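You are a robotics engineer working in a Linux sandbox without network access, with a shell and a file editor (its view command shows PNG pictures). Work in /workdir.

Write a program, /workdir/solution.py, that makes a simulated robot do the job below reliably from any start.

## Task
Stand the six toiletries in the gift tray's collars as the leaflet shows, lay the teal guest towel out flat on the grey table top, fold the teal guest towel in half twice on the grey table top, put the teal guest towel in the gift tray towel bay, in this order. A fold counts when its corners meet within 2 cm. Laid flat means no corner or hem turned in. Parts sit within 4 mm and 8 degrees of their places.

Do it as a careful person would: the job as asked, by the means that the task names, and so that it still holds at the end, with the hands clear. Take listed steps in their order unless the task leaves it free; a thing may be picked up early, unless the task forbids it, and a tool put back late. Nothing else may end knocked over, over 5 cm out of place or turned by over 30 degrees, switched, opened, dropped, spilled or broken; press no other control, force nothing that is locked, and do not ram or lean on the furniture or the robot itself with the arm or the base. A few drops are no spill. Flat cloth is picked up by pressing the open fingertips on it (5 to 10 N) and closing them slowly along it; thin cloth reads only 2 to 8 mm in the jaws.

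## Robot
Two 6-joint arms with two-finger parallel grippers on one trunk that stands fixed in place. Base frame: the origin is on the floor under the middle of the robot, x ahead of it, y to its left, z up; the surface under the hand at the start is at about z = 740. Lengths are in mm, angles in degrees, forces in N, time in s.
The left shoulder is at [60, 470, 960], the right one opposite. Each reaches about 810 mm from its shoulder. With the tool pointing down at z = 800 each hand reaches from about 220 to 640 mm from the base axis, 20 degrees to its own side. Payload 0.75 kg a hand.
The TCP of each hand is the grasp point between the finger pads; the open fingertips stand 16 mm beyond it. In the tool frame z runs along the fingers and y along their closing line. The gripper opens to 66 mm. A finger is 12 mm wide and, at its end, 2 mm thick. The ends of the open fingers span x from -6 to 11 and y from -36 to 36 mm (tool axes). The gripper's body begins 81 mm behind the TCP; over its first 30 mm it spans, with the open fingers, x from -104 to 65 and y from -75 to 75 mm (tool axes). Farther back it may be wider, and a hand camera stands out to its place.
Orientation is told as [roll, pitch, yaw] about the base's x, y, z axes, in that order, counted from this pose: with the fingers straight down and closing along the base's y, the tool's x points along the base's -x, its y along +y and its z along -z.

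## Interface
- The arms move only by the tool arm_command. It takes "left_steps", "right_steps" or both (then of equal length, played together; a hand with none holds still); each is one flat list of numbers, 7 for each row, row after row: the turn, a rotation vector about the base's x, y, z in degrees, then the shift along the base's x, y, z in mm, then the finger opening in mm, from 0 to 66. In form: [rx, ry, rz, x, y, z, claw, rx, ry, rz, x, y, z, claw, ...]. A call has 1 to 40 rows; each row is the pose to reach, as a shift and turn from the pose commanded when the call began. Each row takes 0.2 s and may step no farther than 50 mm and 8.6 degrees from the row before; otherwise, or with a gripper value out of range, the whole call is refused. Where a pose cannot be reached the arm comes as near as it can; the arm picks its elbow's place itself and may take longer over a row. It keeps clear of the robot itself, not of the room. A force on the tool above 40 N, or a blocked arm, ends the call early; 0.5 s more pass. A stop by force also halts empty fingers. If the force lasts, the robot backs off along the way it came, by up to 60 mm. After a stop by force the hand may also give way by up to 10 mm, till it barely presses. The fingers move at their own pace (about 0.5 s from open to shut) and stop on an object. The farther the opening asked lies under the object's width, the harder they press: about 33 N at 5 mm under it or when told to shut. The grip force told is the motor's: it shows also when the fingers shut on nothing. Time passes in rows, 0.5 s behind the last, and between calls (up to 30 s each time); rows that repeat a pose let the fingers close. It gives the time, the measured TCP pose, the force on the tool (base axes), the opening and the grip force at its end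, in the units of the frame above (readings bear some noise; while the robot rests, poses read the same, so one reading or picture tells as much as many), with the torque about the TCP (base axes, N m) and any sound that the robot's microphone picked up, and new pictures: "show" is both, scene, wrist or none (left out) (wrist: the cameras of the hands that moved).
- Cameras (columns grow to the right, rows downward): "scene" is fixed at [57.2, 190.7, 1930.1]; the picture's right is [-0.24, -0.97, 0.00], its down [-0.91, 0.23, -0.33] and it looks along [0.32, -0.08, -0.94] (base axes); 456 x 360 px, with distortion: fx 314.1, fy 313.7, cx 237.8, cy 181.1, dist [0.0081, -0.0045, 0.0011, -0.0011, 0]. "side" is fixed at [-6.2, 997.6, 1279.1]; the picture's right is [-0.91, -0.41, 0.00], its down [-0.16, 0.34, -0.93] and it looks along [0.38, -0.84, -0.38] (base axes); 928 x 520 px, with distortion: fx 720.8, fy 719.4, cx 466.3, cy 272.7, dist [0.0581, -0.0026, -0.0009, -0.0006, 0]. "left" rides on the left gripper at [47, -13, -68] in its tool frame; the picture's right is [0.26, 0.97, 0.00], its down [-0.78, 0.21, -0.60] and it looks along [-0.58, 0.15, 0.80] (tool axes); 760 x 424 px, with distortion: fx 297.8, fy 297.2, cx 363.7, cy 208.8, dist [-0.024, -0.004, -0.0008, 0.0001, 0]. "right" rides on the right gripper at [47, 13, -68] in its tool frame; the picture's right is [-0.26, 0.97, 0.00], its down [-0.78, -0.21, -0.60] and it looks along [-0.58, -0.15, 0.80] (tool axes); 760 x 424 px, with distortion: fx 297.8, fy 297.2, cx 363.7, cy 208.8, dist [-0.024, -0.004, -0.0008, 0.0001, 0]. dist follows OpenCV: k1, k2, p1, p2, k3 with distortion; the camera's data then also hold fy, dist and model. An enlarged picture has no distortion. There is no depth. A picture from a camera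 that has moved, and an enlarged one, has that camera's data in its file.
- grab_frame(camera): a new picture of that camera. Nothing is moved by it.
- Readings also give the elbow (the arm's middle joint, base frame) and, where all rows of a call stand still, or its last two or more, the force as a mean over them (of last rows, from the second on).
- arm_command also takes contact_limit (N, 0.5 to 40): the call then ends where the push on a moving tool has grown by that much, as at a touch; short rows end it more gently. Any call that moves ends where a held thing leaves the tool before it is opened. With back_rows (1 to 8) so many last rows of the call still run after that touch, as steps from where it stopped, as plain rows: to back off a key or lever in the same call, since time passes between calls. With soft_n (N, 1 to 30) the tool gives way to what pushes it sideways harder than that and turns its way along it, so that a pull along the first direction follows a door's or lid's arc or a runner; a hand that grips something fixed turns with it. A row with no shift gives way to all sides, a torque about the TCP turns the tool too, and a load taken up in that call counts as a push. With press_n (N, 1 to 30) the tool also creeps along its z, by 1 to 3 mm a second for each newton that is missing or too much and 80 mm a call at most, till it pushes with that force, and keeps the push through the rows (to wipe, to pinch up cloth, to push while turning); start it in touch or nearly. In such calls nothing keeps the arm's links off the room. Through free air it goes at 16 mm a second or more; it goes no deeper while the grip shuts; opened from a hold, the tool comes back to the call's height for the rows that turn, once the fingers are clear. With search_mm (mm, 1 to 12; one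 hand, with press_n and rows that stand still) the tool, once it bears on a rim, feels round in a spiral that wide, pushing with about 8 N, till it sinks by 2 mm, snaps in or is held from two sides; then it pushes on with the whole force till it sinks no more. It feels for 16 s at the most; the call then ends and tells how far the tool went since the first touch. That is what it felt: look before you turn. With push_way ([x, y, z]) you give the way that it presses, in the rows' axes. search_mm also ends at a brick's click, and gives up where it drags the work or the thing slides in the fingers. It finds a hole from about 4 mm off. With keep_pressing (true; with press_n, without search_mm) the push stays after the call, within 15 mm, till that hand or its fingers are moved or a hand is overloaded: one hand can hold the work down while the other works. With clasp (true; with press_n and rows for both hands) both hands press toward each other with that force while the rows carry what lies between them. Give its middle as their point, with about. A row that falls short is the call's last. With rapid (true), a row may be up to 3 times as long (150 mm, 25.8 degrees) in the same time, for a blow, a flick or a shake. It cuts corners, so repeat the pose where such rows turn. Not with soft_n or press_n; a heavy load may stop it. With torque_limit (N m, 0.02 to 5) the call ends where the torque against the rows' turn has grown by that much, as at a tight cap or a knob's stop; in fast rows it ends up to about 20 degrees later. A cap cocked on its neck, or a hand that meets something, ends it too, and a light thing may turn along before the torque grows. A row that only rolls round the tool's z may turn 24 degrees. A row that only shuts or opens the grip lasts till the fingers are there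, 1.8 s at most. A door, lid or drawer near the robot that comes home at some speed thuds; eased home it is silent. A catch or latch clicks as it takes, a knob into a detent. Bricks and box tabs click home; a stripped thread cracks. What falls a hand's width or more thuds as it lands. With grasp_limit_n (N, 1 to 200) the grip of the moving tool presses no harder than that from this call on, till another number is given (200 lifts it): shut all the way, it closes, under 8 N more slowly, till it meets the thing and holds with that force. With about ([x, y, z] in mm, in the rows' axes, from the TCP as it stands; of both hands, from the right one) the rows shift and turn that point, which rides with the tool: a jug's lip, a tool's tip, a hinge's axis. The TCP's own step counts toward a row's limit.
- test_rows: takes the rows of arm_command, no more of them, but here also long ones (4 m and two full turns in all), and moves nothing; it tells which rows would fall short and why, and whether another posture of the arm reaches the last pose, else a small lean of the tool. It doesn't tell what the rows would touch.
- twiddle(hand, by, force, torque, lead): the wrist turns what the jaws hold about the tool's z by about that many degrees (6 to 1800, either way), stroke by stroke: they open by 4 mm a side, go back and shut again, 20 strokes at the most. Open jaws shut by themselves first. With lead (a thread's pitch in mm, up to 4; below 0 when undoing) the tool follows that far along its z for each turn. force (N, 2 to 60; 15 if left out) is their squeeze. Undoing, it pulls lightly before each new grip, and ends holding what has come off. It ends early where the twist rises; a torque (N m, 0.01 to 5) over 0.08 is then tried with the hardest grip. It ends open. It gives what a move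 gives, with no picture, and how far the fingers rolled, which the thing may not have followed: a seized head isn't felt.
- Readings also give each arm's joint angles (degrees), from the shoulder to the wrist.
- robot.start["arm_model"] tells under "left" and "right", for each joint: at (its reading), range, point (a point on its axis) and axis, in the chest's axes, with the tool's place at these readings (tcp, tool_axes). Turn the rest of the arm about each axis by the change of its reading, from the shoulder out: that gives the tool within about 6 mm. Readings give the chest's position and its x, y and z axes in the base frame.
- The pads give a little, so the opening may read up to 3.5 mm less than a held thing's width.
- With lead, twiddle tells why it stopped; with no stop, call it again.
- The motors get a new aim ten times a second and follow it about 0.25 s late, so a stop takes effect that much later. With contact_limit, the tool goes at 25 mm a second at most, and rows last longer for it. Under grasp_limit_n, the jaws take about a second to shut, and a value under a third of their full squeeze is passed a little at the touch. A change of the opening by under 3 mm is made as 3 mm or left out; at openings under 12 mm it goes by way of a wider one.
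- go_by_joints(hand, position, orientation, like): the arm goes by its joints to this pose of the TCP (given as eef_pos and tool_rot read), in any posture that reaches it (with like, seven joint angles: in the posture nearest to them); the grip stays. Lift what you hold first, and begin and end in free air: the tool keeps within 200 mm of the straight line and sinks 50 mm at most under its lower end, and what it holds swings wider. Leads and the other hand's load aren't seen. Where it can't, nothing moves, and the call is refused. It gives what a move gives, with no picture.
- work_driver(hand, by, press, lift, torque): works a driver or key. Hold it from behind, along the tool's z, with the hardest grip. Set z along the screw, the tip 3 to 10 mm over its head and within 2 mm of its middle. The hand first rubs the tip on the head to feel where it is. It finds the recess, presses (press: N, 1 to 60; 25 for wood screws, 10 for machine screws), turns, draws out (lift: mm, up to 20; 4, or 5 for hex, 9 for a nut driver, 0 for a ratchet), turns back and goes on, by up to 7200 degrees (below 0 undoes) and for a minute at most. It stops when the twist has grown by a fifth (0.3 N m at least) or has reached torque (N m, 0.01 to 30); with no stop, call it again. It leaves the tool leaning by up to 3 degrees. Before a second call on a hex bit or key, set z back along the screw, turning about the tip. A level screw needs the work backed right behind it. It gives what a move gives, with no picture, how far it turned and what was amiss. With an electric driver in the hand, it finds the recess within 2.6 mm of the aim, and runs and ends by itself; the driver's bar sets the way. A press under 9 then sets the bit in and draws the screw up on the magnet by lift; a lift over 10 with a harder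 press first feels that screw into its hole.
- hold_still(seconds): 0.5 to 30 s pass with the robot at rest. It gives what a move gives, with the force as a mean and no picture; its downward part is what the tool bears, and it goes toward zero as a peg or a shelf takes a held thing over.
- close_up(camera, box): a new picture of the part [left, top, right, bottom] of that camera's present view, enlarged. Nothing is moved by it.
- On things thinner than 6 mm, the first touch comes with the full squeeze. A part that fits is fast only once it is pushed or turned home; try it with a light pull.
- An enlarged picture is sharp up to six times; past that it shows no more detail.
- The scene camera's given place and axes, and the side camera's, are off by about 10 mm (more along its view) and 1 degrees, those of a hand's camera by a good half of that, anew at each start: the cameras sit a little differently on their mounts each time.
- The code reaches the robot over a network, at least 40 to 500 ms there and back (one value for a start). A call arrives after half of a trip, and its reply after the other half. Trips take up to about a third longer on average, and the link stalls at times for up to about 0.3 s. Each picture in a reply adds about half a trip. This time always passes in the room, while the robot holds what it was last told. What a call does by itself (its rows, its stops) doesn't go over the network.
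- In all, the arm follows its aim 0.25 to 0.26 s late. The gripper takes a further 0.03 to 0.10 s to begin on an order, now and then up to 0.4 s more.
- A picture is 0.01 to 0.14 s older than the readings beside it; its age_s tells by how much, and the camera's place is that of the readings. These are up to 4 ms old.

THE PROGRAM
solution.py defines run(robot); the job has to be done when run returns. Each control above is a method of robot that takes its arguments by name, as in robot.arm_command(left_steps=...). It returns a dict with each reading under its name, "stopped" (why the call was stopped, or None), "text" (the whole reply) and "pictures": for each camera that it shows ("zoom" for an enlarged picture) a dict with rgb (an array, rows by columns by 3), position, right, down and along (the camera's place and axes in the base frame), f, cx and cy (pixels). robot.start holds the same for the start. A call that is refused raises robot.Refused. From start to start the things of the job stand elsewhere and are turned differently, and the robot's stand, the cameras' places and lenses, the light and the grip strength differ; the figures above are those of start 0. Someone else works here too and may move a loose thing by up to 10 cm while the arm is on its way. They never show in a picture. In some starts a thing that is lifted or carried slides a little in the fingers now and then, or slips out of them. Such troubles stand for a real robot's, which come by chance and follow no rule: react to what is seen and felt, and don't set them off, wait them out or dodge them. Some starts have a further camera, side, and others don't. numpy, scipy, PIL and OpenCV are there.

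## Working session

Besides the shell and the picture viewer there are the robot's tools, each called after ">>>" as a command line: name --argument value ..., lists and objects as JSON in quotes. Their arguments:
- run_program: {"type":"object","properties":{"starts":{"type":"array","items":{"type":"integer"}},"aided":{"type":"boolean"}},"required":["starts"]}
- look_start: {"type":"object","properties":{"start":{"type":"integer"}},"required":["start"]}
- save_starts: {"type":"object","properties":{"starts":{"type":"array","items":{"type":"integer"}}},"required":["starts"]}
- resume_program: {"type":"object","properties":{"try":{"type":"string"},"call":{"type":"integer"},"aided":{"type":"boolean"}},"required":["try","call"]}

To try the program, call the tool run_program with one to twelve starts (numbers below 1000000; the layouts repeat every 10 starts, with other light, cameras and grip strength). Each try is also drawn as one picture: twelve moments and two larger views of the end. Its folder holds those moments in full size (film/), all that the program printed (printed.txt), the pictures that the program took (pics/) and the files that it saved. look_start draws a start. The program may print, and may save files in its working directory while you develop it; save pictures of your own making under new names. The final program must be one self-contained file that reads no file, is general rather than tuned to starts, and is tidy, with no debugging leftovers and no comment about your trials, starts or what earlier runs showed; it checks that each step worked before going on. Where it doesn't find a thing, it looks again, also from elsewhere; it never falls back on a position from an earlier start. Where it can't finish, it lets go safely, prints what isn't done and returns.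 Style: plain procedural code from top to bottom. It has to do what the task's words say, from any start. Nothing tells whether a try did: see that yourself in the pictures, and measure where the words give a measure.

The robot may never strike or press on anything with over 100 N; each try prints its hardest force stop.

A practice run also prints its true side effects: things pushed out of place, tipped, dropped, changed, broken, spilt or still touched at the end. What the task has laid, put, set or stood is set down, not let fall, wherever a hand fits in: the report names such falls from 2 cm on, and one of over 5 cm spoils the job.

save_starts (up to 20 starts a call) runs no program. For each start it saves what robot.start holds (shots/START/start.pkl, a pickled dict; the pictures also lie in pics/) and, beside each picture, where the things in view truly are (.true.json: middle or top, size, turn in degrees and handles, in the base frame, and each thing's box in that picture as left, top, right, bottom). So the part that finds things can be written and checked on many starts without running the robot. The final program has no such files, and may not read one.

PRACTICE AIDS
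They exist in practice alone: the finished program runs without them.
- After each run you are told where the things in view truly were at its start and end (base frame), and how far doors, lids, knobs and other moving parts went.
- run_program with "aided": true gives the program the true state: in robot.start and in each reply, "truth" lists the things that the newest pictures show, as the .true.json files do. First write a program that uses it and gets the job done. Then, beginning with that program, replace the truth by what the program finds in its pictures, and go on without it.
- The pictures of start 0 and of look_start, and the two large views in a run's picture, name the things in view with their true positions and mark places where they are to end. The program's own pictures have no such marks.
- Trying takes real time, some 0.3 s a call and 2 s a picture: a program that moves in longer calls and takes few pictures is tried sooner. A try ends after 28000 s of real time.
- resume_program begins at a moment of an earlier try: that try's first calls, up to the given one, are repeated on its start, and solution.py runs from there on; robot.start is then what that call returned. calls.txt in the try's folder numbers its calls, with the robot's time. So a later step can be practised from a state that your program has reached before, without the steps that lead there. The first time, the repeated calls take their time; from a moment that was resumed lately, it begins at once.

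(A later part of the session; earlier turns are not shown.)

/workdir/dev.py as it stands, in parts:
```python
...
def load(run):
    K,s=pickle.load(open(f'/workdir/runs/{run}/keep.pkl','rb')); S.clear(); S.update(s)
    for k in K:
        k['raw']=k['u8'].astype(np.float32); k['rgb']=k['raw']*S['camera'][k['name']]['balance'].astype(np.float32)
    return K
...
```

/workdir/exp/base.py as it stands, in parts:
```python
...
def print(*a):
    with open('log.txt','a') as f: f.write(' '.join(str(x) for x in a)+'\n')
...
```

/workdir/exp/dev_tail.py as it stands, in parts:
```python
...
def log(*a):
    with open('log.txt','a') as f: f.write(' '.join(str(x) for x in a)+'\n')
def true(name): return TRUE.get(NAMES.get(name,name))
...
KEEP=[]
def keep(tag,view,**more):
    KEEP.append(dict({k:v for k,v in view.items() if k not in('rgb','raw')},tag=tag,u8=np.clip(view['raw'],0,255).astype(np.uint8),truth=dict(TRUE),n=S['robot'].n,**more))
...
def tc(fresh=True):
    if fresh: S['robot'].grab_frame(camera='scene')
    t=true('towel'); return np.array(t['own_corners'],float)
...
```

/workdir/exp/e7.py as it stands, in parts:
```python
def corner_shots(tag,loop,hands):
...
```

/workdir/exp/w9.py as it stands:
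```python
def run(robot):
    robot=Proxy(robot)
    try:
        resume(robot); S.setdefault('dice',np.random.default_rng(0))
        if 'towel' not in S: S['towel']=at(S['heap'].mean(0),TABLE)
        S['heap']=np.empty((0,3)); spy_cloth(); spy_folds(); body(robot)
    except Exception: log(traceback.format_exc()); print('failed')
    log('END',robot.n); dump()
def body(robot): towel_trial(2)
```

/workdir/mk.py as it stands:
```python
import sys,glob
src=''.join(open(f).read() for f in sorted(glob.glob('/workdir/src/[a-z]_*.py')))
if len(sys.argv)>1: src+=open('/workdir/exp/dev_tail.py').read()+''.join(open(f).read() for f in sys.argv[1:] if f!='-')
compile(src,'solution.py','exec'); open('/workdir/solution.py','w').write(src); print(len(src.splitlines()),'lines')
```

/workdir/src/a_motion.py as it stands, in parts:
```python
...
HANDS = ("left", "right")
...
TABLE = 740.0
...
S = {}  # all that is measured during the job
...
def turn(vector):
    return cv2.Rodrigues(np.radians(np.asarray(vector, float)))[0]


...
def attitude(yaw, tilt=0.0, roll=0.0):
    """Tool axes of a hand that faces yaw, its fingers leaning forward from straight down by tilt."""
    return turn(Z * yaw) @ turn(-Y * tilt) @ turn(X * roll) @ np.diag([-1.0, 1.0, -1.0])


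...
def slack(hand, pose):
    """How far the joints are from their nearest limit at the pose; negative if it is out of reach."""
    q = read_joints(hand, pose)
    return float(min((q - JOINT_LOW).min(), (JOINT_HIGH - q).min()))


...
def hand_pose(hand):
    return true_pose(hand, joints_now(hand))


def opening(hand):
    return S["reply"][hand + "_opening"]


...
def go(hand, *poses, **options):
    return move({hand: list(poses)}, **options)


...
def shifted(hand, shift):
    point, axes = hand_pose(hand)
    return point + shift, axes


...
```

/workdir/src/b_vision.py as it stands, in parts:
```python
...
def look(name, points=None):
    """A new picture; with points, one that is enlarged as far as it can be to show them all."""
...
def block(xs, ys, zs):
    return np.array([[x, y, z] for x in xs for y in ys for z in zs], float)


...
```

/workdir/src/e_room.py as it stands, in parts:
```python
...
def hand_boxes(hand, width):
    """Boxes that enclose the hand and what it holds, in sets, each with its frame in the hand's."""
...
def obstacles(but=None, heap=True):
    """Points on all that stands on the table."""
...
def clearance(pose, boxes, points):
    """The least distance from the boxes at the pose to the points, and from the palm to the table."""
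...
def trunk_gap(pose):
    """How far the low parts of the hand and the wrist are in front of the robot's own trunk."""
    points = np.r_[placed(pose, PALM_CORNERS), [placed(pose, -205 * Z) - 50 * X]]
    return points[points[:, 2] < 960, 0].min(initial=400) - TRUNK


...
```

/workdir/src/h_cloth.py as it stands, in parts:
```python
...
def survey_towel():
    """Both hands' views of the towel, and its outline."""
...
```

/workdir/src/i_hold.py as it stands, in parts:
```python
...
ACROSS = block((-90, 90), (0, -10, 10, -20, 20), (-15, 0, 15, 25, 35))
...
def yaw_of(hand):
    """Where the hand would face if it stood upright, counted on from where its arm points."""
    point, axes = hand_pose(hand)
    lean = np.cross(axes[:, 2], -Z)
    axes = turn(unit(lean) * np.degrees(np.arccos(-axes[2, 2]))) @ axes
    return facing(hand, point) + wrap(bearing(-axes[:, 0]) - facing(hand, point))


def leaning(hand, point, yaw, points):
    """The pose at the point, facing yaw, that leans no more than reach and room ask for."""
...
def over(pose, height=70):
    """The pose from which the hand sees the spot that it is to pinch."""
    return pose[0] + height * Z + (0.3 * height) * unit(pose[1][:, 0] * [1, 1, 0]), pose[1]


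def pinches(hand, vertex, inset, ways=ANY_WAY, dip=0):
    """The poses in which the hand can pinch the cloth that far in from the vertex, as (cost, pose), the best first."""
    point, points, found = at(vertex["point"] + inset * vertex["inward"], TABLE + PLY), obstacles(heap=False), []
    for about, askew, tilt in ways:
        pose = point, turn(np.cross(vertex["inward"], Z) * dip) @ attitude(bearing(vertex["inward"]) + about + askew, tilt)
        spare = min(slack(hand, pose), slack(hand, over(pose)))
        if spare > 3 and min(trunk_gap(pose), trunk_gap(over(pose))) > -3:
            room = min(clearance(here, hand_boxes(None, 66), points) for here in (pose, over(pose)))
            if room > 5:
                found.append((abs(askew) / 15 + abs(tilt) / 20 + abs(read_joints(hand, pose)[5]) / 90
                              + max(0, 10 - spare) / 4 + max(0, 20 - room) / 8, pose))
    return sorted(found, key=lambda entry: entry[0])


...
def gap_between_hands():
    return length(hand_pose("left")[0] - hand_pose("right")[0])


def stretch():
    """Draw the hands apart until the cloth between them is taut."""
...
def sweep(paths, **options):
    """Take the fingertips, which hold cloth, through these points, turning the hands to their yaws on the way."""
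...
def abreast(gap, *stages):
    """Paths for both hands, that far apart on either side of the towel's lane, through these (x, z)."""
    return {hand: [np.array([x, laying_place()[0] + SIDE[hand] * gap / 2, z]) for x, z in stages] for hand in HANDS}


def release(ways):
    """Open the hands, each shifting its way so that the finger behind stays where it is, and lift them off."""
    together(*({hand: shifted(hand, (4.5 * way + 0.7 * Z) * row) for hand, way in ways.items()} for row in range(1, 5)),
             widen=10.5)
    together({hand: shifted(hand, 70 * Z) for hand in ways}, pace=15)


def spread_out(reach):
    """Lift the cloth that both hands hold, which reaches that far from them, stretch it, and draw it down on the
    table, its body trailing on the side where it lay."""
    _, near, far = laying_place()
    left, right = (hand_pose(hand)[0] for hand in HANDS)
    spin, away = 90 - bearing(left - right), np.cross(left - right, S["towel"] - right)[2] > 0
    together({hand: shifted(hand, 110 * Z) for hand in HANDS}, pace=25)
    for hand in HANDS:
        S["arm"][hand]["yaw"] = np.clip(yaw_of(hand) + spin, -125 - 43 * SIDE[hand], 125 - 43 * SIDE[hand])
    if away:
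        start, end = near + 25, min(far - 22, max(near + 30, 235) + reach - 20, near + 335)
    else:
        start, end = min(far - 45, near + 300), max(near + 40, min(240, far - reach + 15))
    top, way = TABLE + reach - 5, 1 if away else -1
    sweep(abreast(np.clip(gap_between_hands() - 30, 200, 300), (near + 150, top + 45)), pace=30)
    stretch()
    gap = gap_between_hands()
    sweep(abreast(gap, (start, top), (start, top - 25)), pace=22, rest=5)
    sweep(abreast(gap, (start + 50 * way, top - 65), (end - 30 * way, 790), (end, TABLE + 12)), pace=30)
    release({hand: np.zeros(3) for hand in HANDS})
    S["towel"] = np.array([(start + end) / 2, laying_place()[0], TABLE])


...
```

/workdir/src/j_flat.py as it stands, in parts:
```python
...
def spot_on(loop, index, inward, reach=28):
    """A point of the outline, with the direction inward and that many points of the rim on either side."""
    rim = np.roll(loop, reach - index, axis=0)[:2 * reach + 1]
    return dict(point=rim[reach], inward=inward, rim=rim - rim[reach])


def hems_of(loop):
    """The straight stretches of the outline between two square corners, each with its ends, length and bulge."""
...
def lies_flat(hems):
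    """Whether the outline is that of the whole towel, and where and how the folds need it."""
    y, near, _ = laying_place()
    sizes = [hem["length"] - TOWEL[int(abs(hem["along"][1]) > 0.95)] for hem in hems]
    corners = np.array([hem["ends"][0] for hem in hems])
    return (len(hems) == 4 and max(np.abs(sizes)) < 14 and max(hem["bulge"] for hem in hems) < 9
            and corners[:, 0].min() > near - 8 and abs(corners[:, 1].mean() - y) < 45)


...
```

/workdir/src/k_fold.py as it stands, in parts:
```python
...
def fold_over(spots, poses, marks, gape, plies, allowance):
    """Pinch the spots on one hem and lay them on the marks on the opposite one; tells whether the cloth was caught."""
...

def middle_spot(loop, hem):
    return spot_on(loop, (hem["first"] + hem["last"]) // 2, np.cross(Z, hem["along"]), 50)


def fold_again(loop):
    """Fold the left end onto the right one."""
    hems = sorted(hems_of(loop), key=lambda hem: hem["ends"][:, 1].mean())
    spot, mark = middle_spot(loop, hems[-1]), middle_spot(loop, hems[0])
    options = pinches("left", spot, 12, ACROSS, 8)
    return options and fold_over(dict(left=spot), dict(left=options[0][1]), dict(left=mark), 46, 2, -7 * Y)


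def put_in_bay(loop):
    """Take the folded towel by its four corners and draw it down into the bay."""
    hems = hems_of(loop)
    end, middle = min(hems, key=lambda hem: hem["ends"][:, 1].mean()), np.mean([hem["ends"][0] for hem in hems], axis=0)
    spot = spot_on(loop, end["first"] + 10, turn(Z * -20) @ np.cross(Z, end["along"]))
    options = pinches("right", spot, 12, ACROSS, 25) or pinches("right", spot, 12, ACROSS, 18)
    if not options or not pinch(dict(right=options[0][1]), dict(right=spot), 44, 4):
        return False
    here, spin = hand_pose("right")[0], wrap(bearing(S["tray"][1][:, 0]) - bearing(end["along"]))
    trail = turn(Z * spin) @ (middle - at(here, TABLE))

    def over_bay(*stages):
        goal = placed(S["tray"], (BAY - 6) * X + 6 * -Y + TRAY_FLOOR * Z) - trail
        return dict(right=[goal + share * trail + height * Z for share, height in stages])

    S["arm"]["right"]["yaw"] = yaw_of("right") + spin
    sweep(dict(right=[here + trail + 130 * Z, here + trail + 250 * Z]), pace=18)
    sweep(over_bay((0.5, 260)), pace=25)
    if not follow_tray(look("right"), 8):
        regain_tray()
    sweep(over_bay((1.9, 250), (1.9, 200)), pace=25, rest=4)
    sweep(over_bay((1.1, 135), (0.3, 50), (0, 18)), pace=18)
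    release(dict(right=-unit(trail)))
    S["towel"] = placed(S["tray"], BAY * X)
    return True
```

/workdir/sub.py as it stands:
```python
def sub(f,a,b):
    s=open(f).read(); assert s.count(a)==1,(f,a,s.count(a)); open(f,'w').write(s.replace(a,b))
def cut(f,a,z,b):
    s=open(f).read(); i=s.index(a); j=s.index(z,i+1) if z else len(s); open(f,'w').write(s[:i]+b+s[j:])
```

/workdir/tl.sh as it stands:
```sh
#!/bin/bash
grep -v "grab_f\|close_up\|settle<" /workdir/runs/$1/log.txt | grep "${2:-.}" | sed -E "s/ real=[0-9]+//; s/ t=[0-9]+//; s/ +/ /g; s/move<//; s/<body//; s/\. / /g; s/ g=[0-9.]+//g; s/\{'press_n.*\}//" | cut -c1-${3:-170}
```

```bash
cd /workdir && cat > /tmp/p.py <<'E'
from sub import *
f='src/i_hold.py'
cut(f,"    if away:\n        start, end = near + 25","    release({hand: np.zeros(3) for hand in HANDS})\n    S[\"towel\"] = np.array([(start + end) / 2",'''    top = TABLE + reach - 25
    if away:
        start, end = near + 25, min(far - 22, max(near + 30, 235) + reach - 20, near + 335)
        way = (start + 50, top - 45), (end - 30, 790)
    else:
        start, end = min(far - 30, near + 350), max(near + 40, min(240, far - reach + 15))
        way = (start - 85, top - 38), (end + 35, 790)
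    sweep(abreast(np.clip(gap_between_hands() - 30, 200, 300), (near + 150, top + 65)), pace=30)
    stretch()
    gap = gap_between_hands()
    sweep(abreast(gap, (start, top + 20), (start, top)), pace=22, rest=5)
    sweep(abreast(gap, *way, (end, TABLE + 12)), pace=30)
''')
sub('src/j_flat.py',"for hem in hems) < 9","for hem in hems) < 12")
f='src/k_fold.py'
cut(f,"def middle_spot","def put_in_bay",'''def fold_again(loop, far=15, inset=12, dip=8, gape=46, allowance=-7 * Y):
    """Fold the left end onto the right one, by the corners."""
    hems = sorted(hems_of(loop), key=lambda hem: hem["ends"][:, 1].mean())
    spot = spot_on(loop, hems[-1]["last"] - far, np.cross(Z, hems[-1]["along"]), 40)
    mark = spot_on(loop, hems[0]["first"] + far, np.cross(Z, hems[0]["along"]), 40)
    options = pinches("left", spot, inset, ACROSS, dip)
    return options and fold_over(dict(left=spot), dict(left=options[0][1]), dict(left=mark), gape, 2, allowance)


''')
sub('src/i_hold.py',"min(trunk_gap(pose), trunk_gap(over(pose))) > -3:","min(trunk_gap(pose), trunk_gap(over(pose))) > -3:")
E
python3 /tmp/p.py
cat > exp/w10.py <<'E'
def body(robot):
    loop=survey_towel()[1]
    log('===== fold 2',ARGS); fold_again(loop,**ARGS)
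    loop=survey_towel()[1]; corner_shots('f2',loop,['right'])
E
echo "ARGS=dict(far=13)" > exp/a.py; python3 mk.py exp/e7.py exp/w9.py exp/w10.py exp/a.py; ./tl.sh 036_start8 "SHOW\|=====\|^   [blh]\|BAY\|Err\|File\|skip\|stopped\|short\|MARK" 220 | tail -32
```

```text
2177 lines
MARK 425
 hold [[(array([239., 274.]), 0, 0), (array([236., -29.]), 0, 0)], 290.0]
#430 together<pinch<pinch_ l n=3 [232.6 275.5 753.2] F=[ 1.6 -1.3 3.2] o=39.6 r n=3 [236.1 -30.3 746.6] F=[-4 -8.1 4.1] o=40.0 ["left hand out of reach, approached as far as the arm can: row 3 (row 3: the arm would meet 
#434 press<pinch<pinch_<lay_flat l n=10 [233.5 272.6 743.8] F=[ 0 -2.4 1.8] o=5.2 r n=10 [239 -19.2 744.6] F=[1.2 1.4 1 ] o=8.9  stopped in row 8 (left hand): the held thing left the tool; the commanded pose is now the m
 bites [39, 39] [5.8, 4.2]
SHOW [[208, 300, 745], [449, 312, 743], [440, -42, 743], [213, -49, 743]] open 0.89 top 756.0 hems [(251, 5), (350, 7), (257, 6), (346, 3)]
MARK 450
 hold [[(array([236., 277.]), 0, 0), (array([236., -27.]), 0, 0)], 290.0]
#455 together<pinch<pinch_ l n=3 [230.3 278.9 754 ] F=[ 1.5 -1.5 2.8] o=40.0 r n=3 [237 -30 752.3] F=[-3.2 -5.4 2.7] o=40.0 ["left hand out of reach, approached as far as the arm can: row 2 (row 2: the arm would meet the
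 bites [40, 41] [4.4, 3.8]
SHOW [[215, 315, 743], [509, 314, 743], [499, -44, 744], [203, -31, 746]] open 0.99 top 750.0 hems [(287, 5), (356, 7), (284, 4), (342, 4)]
MARK 474
===== fold 1
#483 press<pinch<pinch_<fold_over l n=10 [510.7 286.5 745.1] F=[ 1.6 -0.3 2.3] o=10.0 r n=10 [502.8 -22.7 748.6] F=[1.7 1.6 0.7] o=10.2  stopped in row 7 (left hand): the held thing left the tool; the commanded pose is n
 bites None [41.6, 41.9]
===== flatten
SHOW [[224, 318, 743], [516, 305, 750], [509, -40, 747], [221, -39, 746]] open 1.0 top 750.0 hems [(279, 5), (345, 3), (283, 7), (351, 8)]
MARK 489
===== fold 1
 bites [27, 24] [4.0, 2.8]
 landed [([262.0, 288.0, 767.0], 3.8), ([261.0, -19.0, 766.0], 2.5)] [[237, 320, 744], [261, 308, 771], [249, -33, 781], [232, -36, 746]]
SHOW [[237, 320, 743], [236, 319, 756], [231, -31, 749], [233, -36, 744]] open 0.51 top 766.0 hems [(135, 2), (349, 2), (130, 3), (353, 9)]
MARK 509
===== fold 2
 bites [35] [9.2]
 landed [([303.0, -5.0, 772.0], 9.4)] [[267, 24, 802], [235, 3, 789], [229, -25, 749], [230, -30, 744]]
SHOW [[253, -22, 769], [235, -33, 758], [229, -25, 749], [230, -30, 743]] open 0.26 top 791.0 hems [(137, 3), (169, 5), (138, 4), (164, 4)]
MARK 542
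===== bay
 bites [33] [7.9]
 landed [([295.0, -522.0, 768.0], 6.1)] [[292, -520, 773], [276, -514, 785], [269, -518, 771], [280, -533, 751]]
BAY True [[283, -526, 771], [264, -538, 763], [263, -524, 754], [279, -526, 750]]
```

>>> resume_program --try "036_start8" --call 509 --aided true

```text
start 8: the program ran to its end; ended at 861 s after 28 calls; force stops 0; side effects: none; picture: runs/037_start8/film.png
truly, at the start (base frame, mm): small shower gel bottle middle [365.0, 186.0, 783.0], turned 171.0 degrees; small bath foam bottle middle [486.0, 189.0, 783.0], turned 138.0 degrees; rose soap carton middle [456.0, 260.0, 775.0], turned -11.0 degrees; body butter jar middle [483.0, 16.0, 760.0], turned 115.0 degrees; lip balm stick middle [462.0, 317.0, 773.0], turned 52.0 degrees; bath oil vial middle [294.0, 125.0, 772.0], turned 94.0 degrees; teal guest towel middle [362.0, -147.0, 764.0], its own corners [[359.0, -67.0, 743.0], [306.0, -154.0, 743.0], [308.0, -286.0, 743.0], [415.0, -75.0, 753.0]], 23% lying open; grey table top top [528.0, -150.0, 740.0], turned 90.0 degrees; gift tray towel bay top [328.0, -460.0, 746.0], turned 90.0 degrees; gift tray middle [363.0, -460.0, 755.0], turned -90.0 degrees; gift set leaflet middle [708.0, -93.0, 873.0], turned -81.0 degrees
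truly, at the end (base frame, mm): small shower gel bottle middle [467.0, -349.0, 789.0], turned -171.0 degrees; small bath foam bottle middle [466.0, -388.0, 789.0], turned 167.0 degrees; rose soap carton middle [467.0, -441.0, 781.0], turned -90.0 degrees; body butter jar middle [467.0, -501.0, 766.0], turned 160.0 degrees; lip balm stick middle [466.0, -544.0, 779.0], turned 2.0 degrees; bath oil vial middle [467.0, -576.0, 778.0], turned 110.0 degrees; teal guest towel middle [299.0, 61.0, 754.0], its own corners [[241.0, 5.0, 760.0], [239.0, -37.0, 764.0], [228.0, -22.0, 749.0], [229.0, -28.0, 744.0]], 27% lying open; grey table top top [528.0, -150.0, 740.0], turned 90.0 degrees; gift tray towel bay top [329.0, -461.0, 746.0], turned 90.0 degrees
```

```bash
cd /workdir && ./tl.sh 037_start8 "SHOW\|=====\|^   [blh]\|BAY\|Err\|File\|skip\|stopped\|short\|MARK" 220 | tail -32; python3 sv.py 3 560 037_start8
```

```text
SHOW [[237, 320, 743], [236, 319, 756], [231, -31, 749], [233, -36, 744]] open 0.51 top 766.0 hems [(136, 4), (347, 2), (131, 4), (352, 8)]
MARK 512
===== fold 2 {'far': 13}
 bites [36] [7.4]
 landed [([262.0, 3.0, 774.0], 4.6)] [[240, 11, 762], [232, 7, 778], [228, -22, 749], [229, -28, 744]]
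SHOW [[241, 5, 760], [239, -37, 764], [228, -22, 749], [229, -28, 744]] open 0.27 top 790.0 hems [(133, 6), (171, 2), (140, 4), (171, 5)]
MARK 530
```

View /workdir/v/a.png

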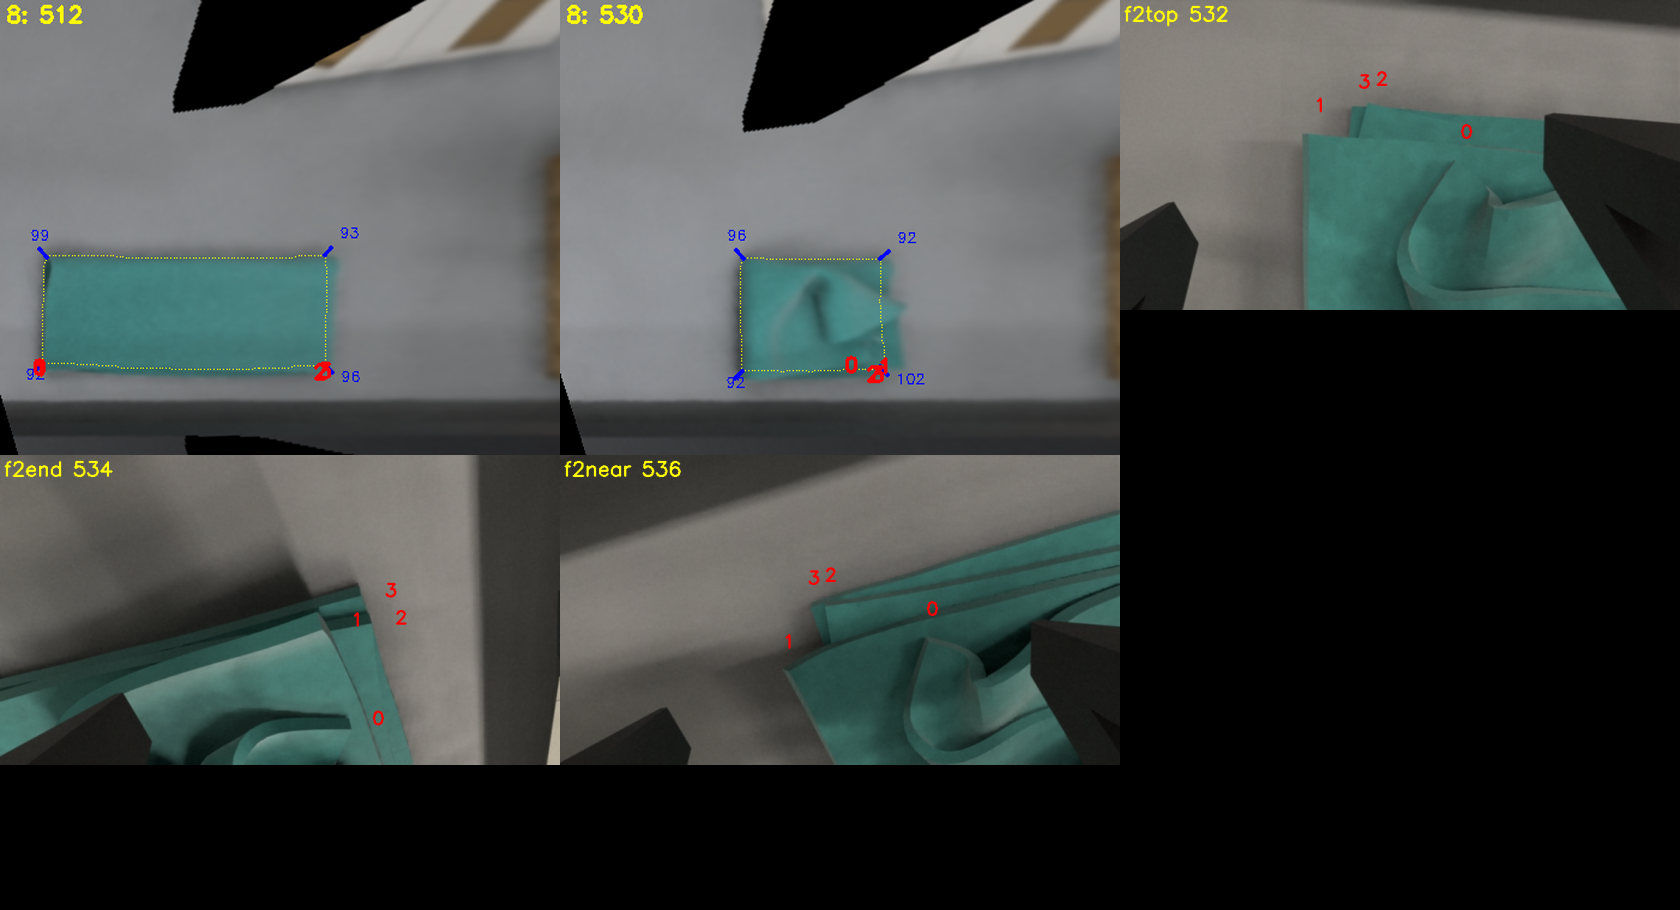

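```bash
cd /workdir && cat > exp/w10.py <<'E'
def next_args():
    n=int(open('/workdir/counter').read()); open('/workdir/counter','w').write(str(n+1)); return dict(SETS[n%len(SETS)])
def jaws(tag,hand='left'):
    keep(tag,look(hand,hand_pose(hand)[0]+block((-30,30),(-50,50),(-15,30)))); log('   jaws',tag,opening(hand),hand_pose(hand)[0].round(),(tc(False)-hand_pose(hand)[0]).round().astype(int).tolist()[:2])
def body(robot):
    A=next_args(); log('===== fold 2',A); comb=A.pop('comb',0); G=globals(); tg=together; pn=pinch
    def release_(ways):
        jaws('landed')
        tg(*({hand: shifted(hand, (4.5 * way + 0.7 * Z) * row) for hand, way in ways.items()} for row in range(1, 5)),widen=10.5)
        jaws('open')
        if comb: tg({h:shifted(h,comb*w+4*Z) for h,w in ways.items()},pace=8)
        tg({hand: shifted(hand, 70 * Z) for hand in ways}, pace=15)
    def pinch_(*a):
        r=pn(*a); jaws('pinched'); return r
    G['release'],G['pinch']=release_,pinch_
    loop=survey_towel()[1]; KEEP.clear()
    fold_again(loop,**A)
    loop=survey_towel()[1]
E
cat > exp/a.py <<'E'
SETS=[dict(far=13,inset=14,dip=15,gape=50,comb=45),dict(far=13,inset=22,dip=12,gape=60,comb=55),dict(far=22,inset=14,dip=15,gape=50,comb=45)]
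E
echo 0 > counter; python3 mk.py exp/e7.py exp/w9.py exp/w10.py exp/a.py
```

```text
2191 lines
```

>>> resume_program --try "036_start8" --call 509 --aided true

```text
start 8: the program ran to its end; ended at 851 s after 24 calls; force stops 0; side effects: none; picture: runs/038_start8/film.png
truly, at the start (base frame, mm): small shower gel bottle middle [365.0, 186.0, 783.0], turned 171.0 degrees; small bath foam bottle middle [486.0, 189.0, 783.0], turned 138.0 degrees; rose soap carton middle [456.0, 260.0, 775.0], turned -11.0 degrees; body butter jar middle [483.0, 16.0, 760.0], turned 115.0 degrees; lip balm stick middle [462.0, 317.0, 773.0], turned 52.0 degrees; bath oil vial middle [294.0, 125.0, 772.0], turned 94.0 degrees; teal guest towel middle [362.0, -147.0, 764.0], its own corners [[359.0, -67.0, 743.0], [306.0, -154.0, 743.0], [308.0, -286.0, 743.0], [415.0, -75.0, 753.0]], 23% lying open; grey table top top [528.0, -150.0, 740.0], turned 90.0 degrees; gift tray towel bay top [328.0, -460.0, 746.0], turned 90.0 degrees; gift tray middle [363.0, -460.0, 755.0], turned -90.0 degrees; gift set leaflet middle [708.0, -93.0, 873.0], turned -81.0 degrees
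truly, at the end (base frame, mm): small shower gel bottle middle [467.0, -349.0, 789.0], turned -171.0 degrees; small bath foam bottle middle [466.0, -388.0, 789.0], turned 167.0 degrees; rose soap carton middle [467.0, -441.0, 781.0], turned -90.0 degrees; body butter jar middle [467.0, -501.0, 766.0], turned 160.0 degrees; lip balm stick middle [466.0, -544.0, 779.0], turned 2.0 degrees; bath oil vial middle [467.0, -576.0, 778.0], turned 110.0 degrees; teal guest towel middle [298.0, 60.0, 754.0], its own corners [[237.0, 2.0, 761.0], [237.0, -32.0, 766.0], [231.0, -31.0, 749.0], [233.0, -36.0, 744.0]], 27% lying open; grey table top top [528.0, -150.0, 740.0], turned 90.0 degrees; gift tray towel bay top [329.0, -461.0, 746.0], turned 90.0 degrees
```

>>> resume_program --try "036_start8" --call 509 --aided true

```text
start 8: the program ran to its end; ended at 851 s after 24 calls; force stops 0; side effects: none; picture: runs/039_start8/film.png
truly, at the start (base frame, mm): small shower gel bottle middle [365.0, 186.0, 783.0], turned 171.0 degrees; small bath foam bottle middle [486.0, 189.0, 783.0], turned 138.0 degrees; rose soap carton middle [456.0, 260.0, 775.0], turned -11.0 degrees; body butter jar middle [483.0, 16.0, 760.0], turned 115.0 degrees; lip balm stick middle [462.0, 317.0, 773.0], turned 52.0 degrees; bath oil vial middle [294.0, 125.0, 772.0], turned 94.0 degrees; teal guest towel middle [362.0, -147.0, 764.0], its own corners [[359.0, -67.0, 743.0], [306.0, -154.0, 743.0], [308.0, -286.0, 743.0], [415.0, -75.0, 753.0]], 23% lying open; grey table top top [528.0, -150.0, 740.0], turned 90.0 degrees; gift tray towel bay top [328.0, -460.0, 746.0], turned 90.0 degrees; gift tray middle [363.0, -460.0, 755.0], turned -90.0 degrees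; gift set leaflet middle [708.0, -93.0, 873.0], turned -81.0 degrees
truly, at the end (base frame, mm): small shower gel bottle middle [467.0, -349.0, 789.0], turned -171.0 degrees; small bath foam bottle middle [466.0, -388.0, 789.0], turned 167.0 degrees; rose soap carton middle [467.0, -441.0, 781.0], turned -90.0 degrees; body butter jar middle [467.0, -501.0, 766.0], turned 160.0 degrees; lip balm stick middle [466.0, -544.0, 779.0], turned 2.0 degrees; bath oil vial middle [467.0, -576.0, 778.0], turned 110.0 degrees; teal guest towel middle [298.0, 58.0, 754.0], its own corners [[238.0, -19.0, 767.0], [238.0, -36.0, 763.0], [231.0, -31.0, 749.0], [232.0, -36.0, 743.0]], 27% lying open; grey table top top [528.0, -150.0, 740.0], turned 90.0 degrees; gift tray towel bay top [329.0, -461.0, 746.0], turned 90.0 degrees
```

>>> resume_program --try "036_start8" --call 509 --aided true

```text
start 8: the program ran to its end; ended at 850 s after 24 calls; force stops 0; side effects: none; picture: runs/040_start8/film.png
truly, at the start (base frame, mm): small shower gel bottle middle [365.0, 186.0, 783.0], turned 171.0 degrees; small bath foam bottle middle [486.0, 189.0, 783.0], turned 138.0 degrees; rose soap carton middle [456.0, 260.0, 775.0], turned -11.0 degrees; body butter jar middle [483.0, 16.0, 760.0], turned 115.0 degrees; lip balm stick middle [462.0, 317.0, 773.0], turned 52.0 degrees; bath oil vial middle [294.0, 125.0, 772.0], turned 94.0 degrees; teal guest towel middle [362.0, -147.0, 764.0], its own corners [[359.0, -67.0, 743.0], [306.0, -154.0, 743.0], [308.0, -286.0, 743.0], [415.0, -75.0, 753.0]], 23% lying open; grey table top top [528.0, -150.0, 740.0], turned 90.0 degrees; gift tray towel bay top [328.0, -460.0, 746.0], turned 90.0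 degrees; gift tray middle [363.0, -460.0, 755.0], turned -90.0 degrees; gift set leaflet middle [708.0, -93.0, 873.0], turned -81.0 degrees
truly, at the end (base frame, mm): small shower gel bottle middle [467.0, -349.0, 789.0], turned -171.0 degrees; small bath foam bottle middle [466.0, -388.0, 789.0], turned 167.0 degrees; rose soap carton middle [467.0, -441.0, 781.0], turned -90.0 degrees; body butter jar middle [467.0, -501.0, 766.0], turned 160.0 degrees; lip balm stick middle [466.0, -544.0, 779.0], turned 2.0 degrees; bath oil vial middle [467.0, -576.0, 778.0], turned 110.0 degrees; teal guest towel middle [300.0, 53.0, 754.0], its own corners [[245.0, -18.0, 766.0], [234.0, -35.0, 759.0], [231.0, -34.0, 749.0], [232.0, -39.0, 744.0]], 26% lying open; grey table top top [528.0, -150.0, 740.0], turned 90.0 degrees; gift tray towel bay top [329.0, -461.0, 746.0], turned 90.0 degrees
```

```bash
cd /workdir && for r in 038 039 040; do ./tl.sh ${r}_start8 "=====\|^   [bj]\|Err\|File\|stopped\|short" 200; done; python3 sv.py 4 440 038_start8,039_start8,040_start8
```

```text
===== fold 2 {'far': 13, 'inset': 14, 'dip': 15, 'gape': 50, 'comb': 45}
 bites [40] [8.9]
 jaws pinched 8.9 [268 281 746.] [[-23, 15, -3], [-30, 10, 4]]
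 jaws landed 8.6 [263 -3 773.] [[-23, 13, -11], [-31, 8, -3]]
 jaws open 41.8 [262 -22 776.] [[-25, 24, -15], [-25, -10, -10]]
===== fold 2 {'far': 13, 'inset': 22, 'dip': 12, 'gape': 60, 'comb': 55}
 bites [52] [7.8]
 jaws pinched 7.8 [260 269 747.] [[-24, 9, -1], [-26, 16, 11]]
 jaws landed 6.8 [262 10 774.] [[-24, 11, -6], [-28, 14, 6]]
 jaws open 42.0 [261 -7 776.] [[-23, -10, -6], [-24, -17, 0]]
===== fold 2 {'far': 22, 'inset': 14, 'dip': 15, 'gape': 50, 'comb': 45}
 bites [39] [4.6]
 jaws pinched 4.6 [280 284 746.] [[-32, 23, -3], [-31, 28, 6]]
 jaws landed 4.2 [280 -5 773.] [[-22, 30, 13], [-37, 20, 15]]
 jaws open 42.2 [280 -22 775.] [[-35, 25, 11], [-46, -12, -16]]
```

View /workdir/v/a.png

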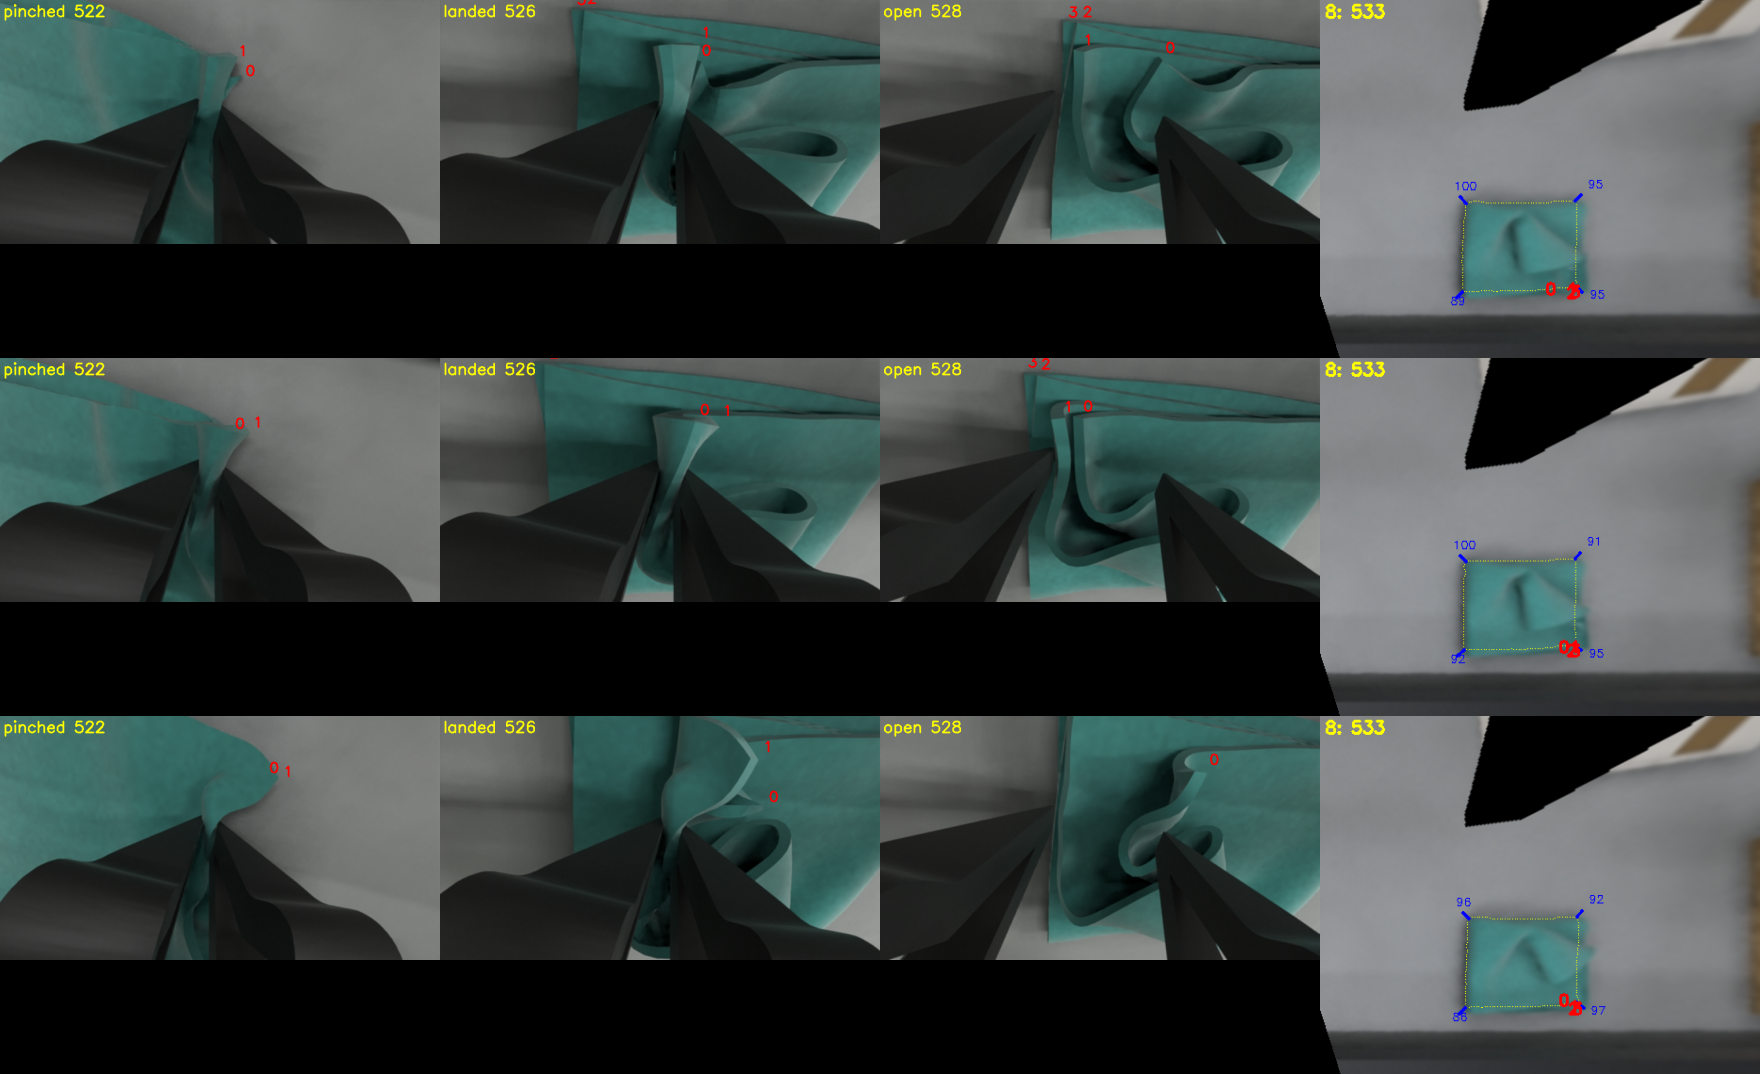

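```bash
cd /workdir && python3 - <<'E'
import json
for t in json.load(open('shots/8/pics/000_scene.true.json')):
    if 'table' in t['name'] or 'bay' in t['name'] or 'towel' in t['name']: print(t)
E
cat >> exp/w10.py <<'E'
def landing_axes(hand, point, back):
    yaw, points = yaw_of(hand), obstacles(heap=False)
    for dip, tilt, _ in block([d for d in (55,48,40,32,25,18,12, 6, 0, -9, -18) if d<=LD[0]], (0, 15, -15, 30, -30), (0,)):
        pose = point, turn(np.cross(back, Z) * dip) @ attitude(yaw, tilt)
        if slack(hand, pose) > 6 and trunk_gap(pose) > 25 and clearance(pose, hand_boxes(None, 42), points) > 12:
            log('   landing dip',dip,tilt); return pose[1]
    return leaning(hand, point, yaw, points)[1]
LD=[12]
def fold_again(loop, far=15, inset=12, dip=8, gape=46, allowance=-7 * Y, drag=0, land=12):
    hems = sorted(hems_of(loop), key=lambda hem: hem["ends"][:, 1].mean()); LD[0]=land
    spot = spot_on(loop, hems[-1]["last"] - far, np.cross(Z, hems[-1]["along"]), 45)
    mark = spot_on(loop, hems[0]["first"] + far, np.cross(Z, hems[0]["along"]), 45)
    options = pinches("left", spot, inset, ACROSS, dip); G=globals(); pn=pinch
    if drag:
        def pinch_(*a):
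            r=pn(*a); go('left',shifted('left',12*Z+15*Y),shifted('left',12*Z+drag*Y),pace=20); return r
        G['pinch']=pinch_; mark['point']=mark['point']+(drag-25)*Y
    return options and fold_over(dict(left=spot), dict(left=options[0][1]), dict(left=mark), gape, 2, allowance)
E
cat > exp/a.py <<'E'
SETS=[dict(far=33,inset=22,dip=12,gape=60,comb=55),dict(far=33,inset=28,dip=12,gape=66,comb=65,land=55),dict(far=33,inset=22,dip=12,gape=60,comb=40,drag=170,land=55)]
E
echo 0 > counter; python3 mk.py exp/e7.py exp/w9.py exp/w10.py exp/a.py
```

```text
2209 linesTraceback (most recent call last):
  File "<stdin>", line 3, in <module>
TypeError: string indices must be integers, not 'str'
```

>>> resume_program --try "036_start8" --call 509 --aided true

```text
start 8: the program ran to its end; ended at 851 s after 24 calls; force stops 0; side effects: none; picture: runs/041_start8/film.png
truly, at the start (base frame, mm): small shower gel bottle middle [365.0, 186.0, 783.0], turned 171.0 degrees; small bath foam bottle middle [486.0, 189.0, 783.0], turned 138.0 degrees; rose soap carton middle [456.0, 260.0, 775.0], turned -11.0 degrees; body butter jar middle [483.0, 16.0, 760.0], turned 115.0 degrees; lip balm stick middle [462.0, 317.0, 773.0], turned 52.0 degrees; bath oil vial middle [294.0, 125.0, 772.0], turned 94.0 degrees; teal guest towel middle [362.0, -147.0, 764.0], its own corners [[359.0, -67.0, 743.0], [306.0, -154.0, 743.0], [308.0, -286.0, 743.0], [415.0, -75.0, 753.0]], 23% lying open; grey table top top [528.0, -150.0, 740.0], turned 90.0 degrees; gift tray towel bay top [328.0, -460.0, 746.0], turned 90.0 degrees; gift tray middle [363.0, -460.0, 755.0], turned -90.0 degrees; gift set leaflet middle [708.0, -93.0, 873.0], turned -81.0 degrees
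truly, at the end (base frame, mm): small shower gel bottle middle [467.0, -349.0, 789.0], turned -171.0 degrees; small bath foam bottle middle [466.0, -388.0, 789.0], turned 167.0 degrees; rose soap carton middle [467.0, -441.0, 781.0], turned -90.0 degrees; body butter jar middle [467.0, -501.0, 766.0], turned 160.0 degrees; lip balm stick middle [466.0, -544.0, 779.0], turned 2.0 degrees; bath oil vial middle [467.0, -576.0, 778.0], turned 110.0 degrees; teal guest towel middle [302.0, 50.0, 752.0], its own corners [[237.0, -25.0, 762.0], [237.0, -39.0, 756.0], [231.0, -33.0, 749.0], [232.0, -38.0, 743.0]], 26% lying open; grey table top top [528.0, -150.0, 740.0], turned 90.0 degrees; gift tray towel bay top [329.0, -461.0, 746.0], turned 90.0 degrees
```

>>> resume_program --try "036_start8" --call 509 --aided true

```text
start 8: the program ran to its end; ended at 851 s after 24 calls; force stops 0; side effects: none; picture: runs/042_start8/film.png
truly, at the start (base frame, mm): small shower gel bottle middle [365.0, 186.0, 783.0], turned 171.0 degrees; small bath foam bottle middle [486.0, 189.0, 783.0], turned 138.0 degrees; rose soap carton middle [456.0, 260.0, 775.0], turned -11.0 degrees; body butter jar middle [483.0, 16.0, 760.0], turned 115.0 degrees; lip balm stick middle [462.0, 317.0, 773.0], turned 52.0 degrees; bath oil vial middle [294.0, 125.0, 772.0], turned 94.0 degrees; teal guest towel middle [362.0, -147.0, 764.0], its own corners [[359.0, -67.0, 743.0], [306.0, -154.0, 743.0], [308.0, -286.0, 743.0], [415.0, -75.0, 753.0]], 23% lying open; grey table top top [528.0, -150.0, 740.0], turned 90.0 degrees; gift tray towel bay top [328.0, -460.0, 746.0], turned 90.0 degrees; gift tray middle [363.0, -460.0, 755.0], turned -90.0 degrees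; gift set leaflet middle [708.0, -93.0, 873.0], turned -81.0 degrees
truly, at the end (base frame, mm): small shower gel bottle middle [467.0, -349.0, 789.0], turned -171.0 degrees; small bath foam bottle middle [466.0, -388.0, 789.0], turned 167.0 degrees; rose soap carton middle [467.0, -441.0, 781.0], turned -90.0 degrees; body butter jar middle [467.0, -501.0, 766.0], turned 160.0 degrees; lip balm stick middle [466.0, -544.0, 779.0], turned 2.0 degrees; bath oil vial middle [467.0, -576.0, 778.0], turned 110.0 degrees; teal guest towel middle [302.0, 53.0, 752.0], its own corners [[235.0, -16.0, 762.0], [230.0, -27.0, 757.0], [231.0, -31.0, 749.0], [233.0, -36.0, 744.0]], 26% lying open; grey table top top [528.0, -150.0, 740.0], turned 90.0 degrees; gift tray towel bay top [329.0, -461.0, 746.0], turned 90.0 degrees
```

>>> resume_program --try "036_start8" --call 509 --aided true

```text
start 8: the program ran to its end; ended at 850 s after 25 calls; force stops 0; side effects: none; picture: runs/043_start8/film.png
truly, at the start (base frame, mm): small shower gel bottle middle [365.0, 186.0, 783.0], turned 171.0 degrees; small bath foam bottle middle [486.0, 189.0, 783.0], turned 138.0 degrees; rose soap carton middle [456.0, 260.0, 775.0], turned -11.0 degrees; body butter jar middle [483.0, 16.0, 760.0], turned 115.0 degrees; lip balm stick middle [462.0, 317.0, 773.0], turned 52.0 degrees; bath oil vial middle [294.0, 125.0, 772.0], turned 94.0 degrees; teal guest towel middle [362.0, -147.0, 764.0], its own corners [[359.0, -67.0, 743.0], [306.0, -154.0, 743.0], [308.0, -286.0, 743.0], [415.0, -75.0, 753.0]], 23% lying open; grey table top top [528.0, -150.0, 740.0], turned 90.0 degrees; gift tray towel bay top [328.0, -460.0, 746.0], turned 90.0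 degrees; gift tray middle [363.0, -460.0, 755.0], turned -90.0 degrees; gift set leaflet middle [708.0, -93.0, 873.0], turned -81.0 degrees
truly, at the end (base frame, mm): small shower gel bottle middle [467.0, -349.0, 789.0], turned -171.0 degrees; small bath foam bottle middle [466.0, -388.0, 789.0], turned 167.0 degrees; rose soap carton middle [467.0, -441.0, 781.0], turned -90.0 degrees; body butter jar middle [467.0, -501.0, 766.0], turned 160.0 degrees; lip balm stick middle [466.0, -544.0, 779.0], turned 2.0 degrees; bath oil vial middle [467.0, -576.0, 778.0], turned 110.0 degrees; teal guest towel middle [301.0, 206.0, 752.0], its own corners [[237.0, 132.0, 762.0], [235.0, 118.0, 756.0], [229.0, 123.0, 749.0], [230.0, 118.0, 743.0]], 26% lying open; grey table top top [528.0, -150.0, 740.0], turned 90.0 degrees; gift tray towel bay top [329.0, -461.0, 746.0], turned 90.0 degrees; gift tray middle [364.0, -461.0, 755.0], turned -90.0 degrees; gift set leaflet middle [708.0, -93.0, 873.0], turned -81.0 degrees
```

```bash
cd /workdir && for r in 041 042 043; do ./tl.sh ${r}_start8 "=====\|^   [bjl]\|Err\|File\|stopped\|short" 200; done; python3 sv.py 4 440 041_start8,042_start8,043_start8
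```

```text
===== fold 2 {'far': 33, 'inset': 22, 'dip': 12, 'gape': 60, 'comb': 55}
 bites [52] [7.6]
 jaws pinched 7.6 [313 267 748.] [[-48, 41, 1], [-52, 44, 7]]
 landing dip 12.0 0.0
 landing dip 12.0 0.0
 jaws landed 7.3 [304 6 773.] [[-64, 21, 5], [-69, 16, 15]]
 jaws open 41.8 [303 -12 775.] [[-65, -11, -9], [-65, -25, -10]]
===== fold 2 {'far': 33, 'inset': 28, 'dip': 12, 'gape': 66, 'comb': 65, 'land': 55}
 bites [60] [7.9]
 jaws pinched 7.9 [309 260 745.] [[-46, 42, -2], [-50, 43, 8]]
 landing dip 25.0 15.0
 landing dip 25.0 15.0
 jaws landed 7.6 [302 14 774.] [[-56, 31, -8], [-70, 20, 6]]
 jaws open 42.2 [300 -3 776.] [[-64, -10, -5], [-69, -21, -9]]
===== fold 2 {'far': 33, 'inset': 22, 'dip': 12, 'gape': 60, 'comb': 40, 'drag': 170, 'land': 55}
 bites [53] [7.6]
 jaws pinched 7.6 [310 266 747.] [[-49, 39, 10], [-56, 39, 17]]
 landing dip 55.0 0.0
 jaws landed 6.6 [302 158 774.] [[-63, -1, 15], [-67, -7, 18]]
 jaws open 41.9 [302 141 777.] [[-64, -9, -15], [-66, -23, -20]]
#530 together<release_<fold_over l n=6 [301.1 115.8 779.4] F=[-7.4 19.7 3.4] o=41.9 ['left hand out of reach, approached as far as the arm can: row 5 (row 5: joint 2 at its end (1 is at the shoulder);
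#532 stand_off<survey_towel<survey_ l n=20 [302.8 113.4 855.4] F=[ 7.8 -20 -4.8] o=65.9 r n=20 [ 291.3 -492.2 1042.7] F=[-1.6 0.5 0.1] o=66.0 ['left hand out of reach, approached as far as the arm can
```

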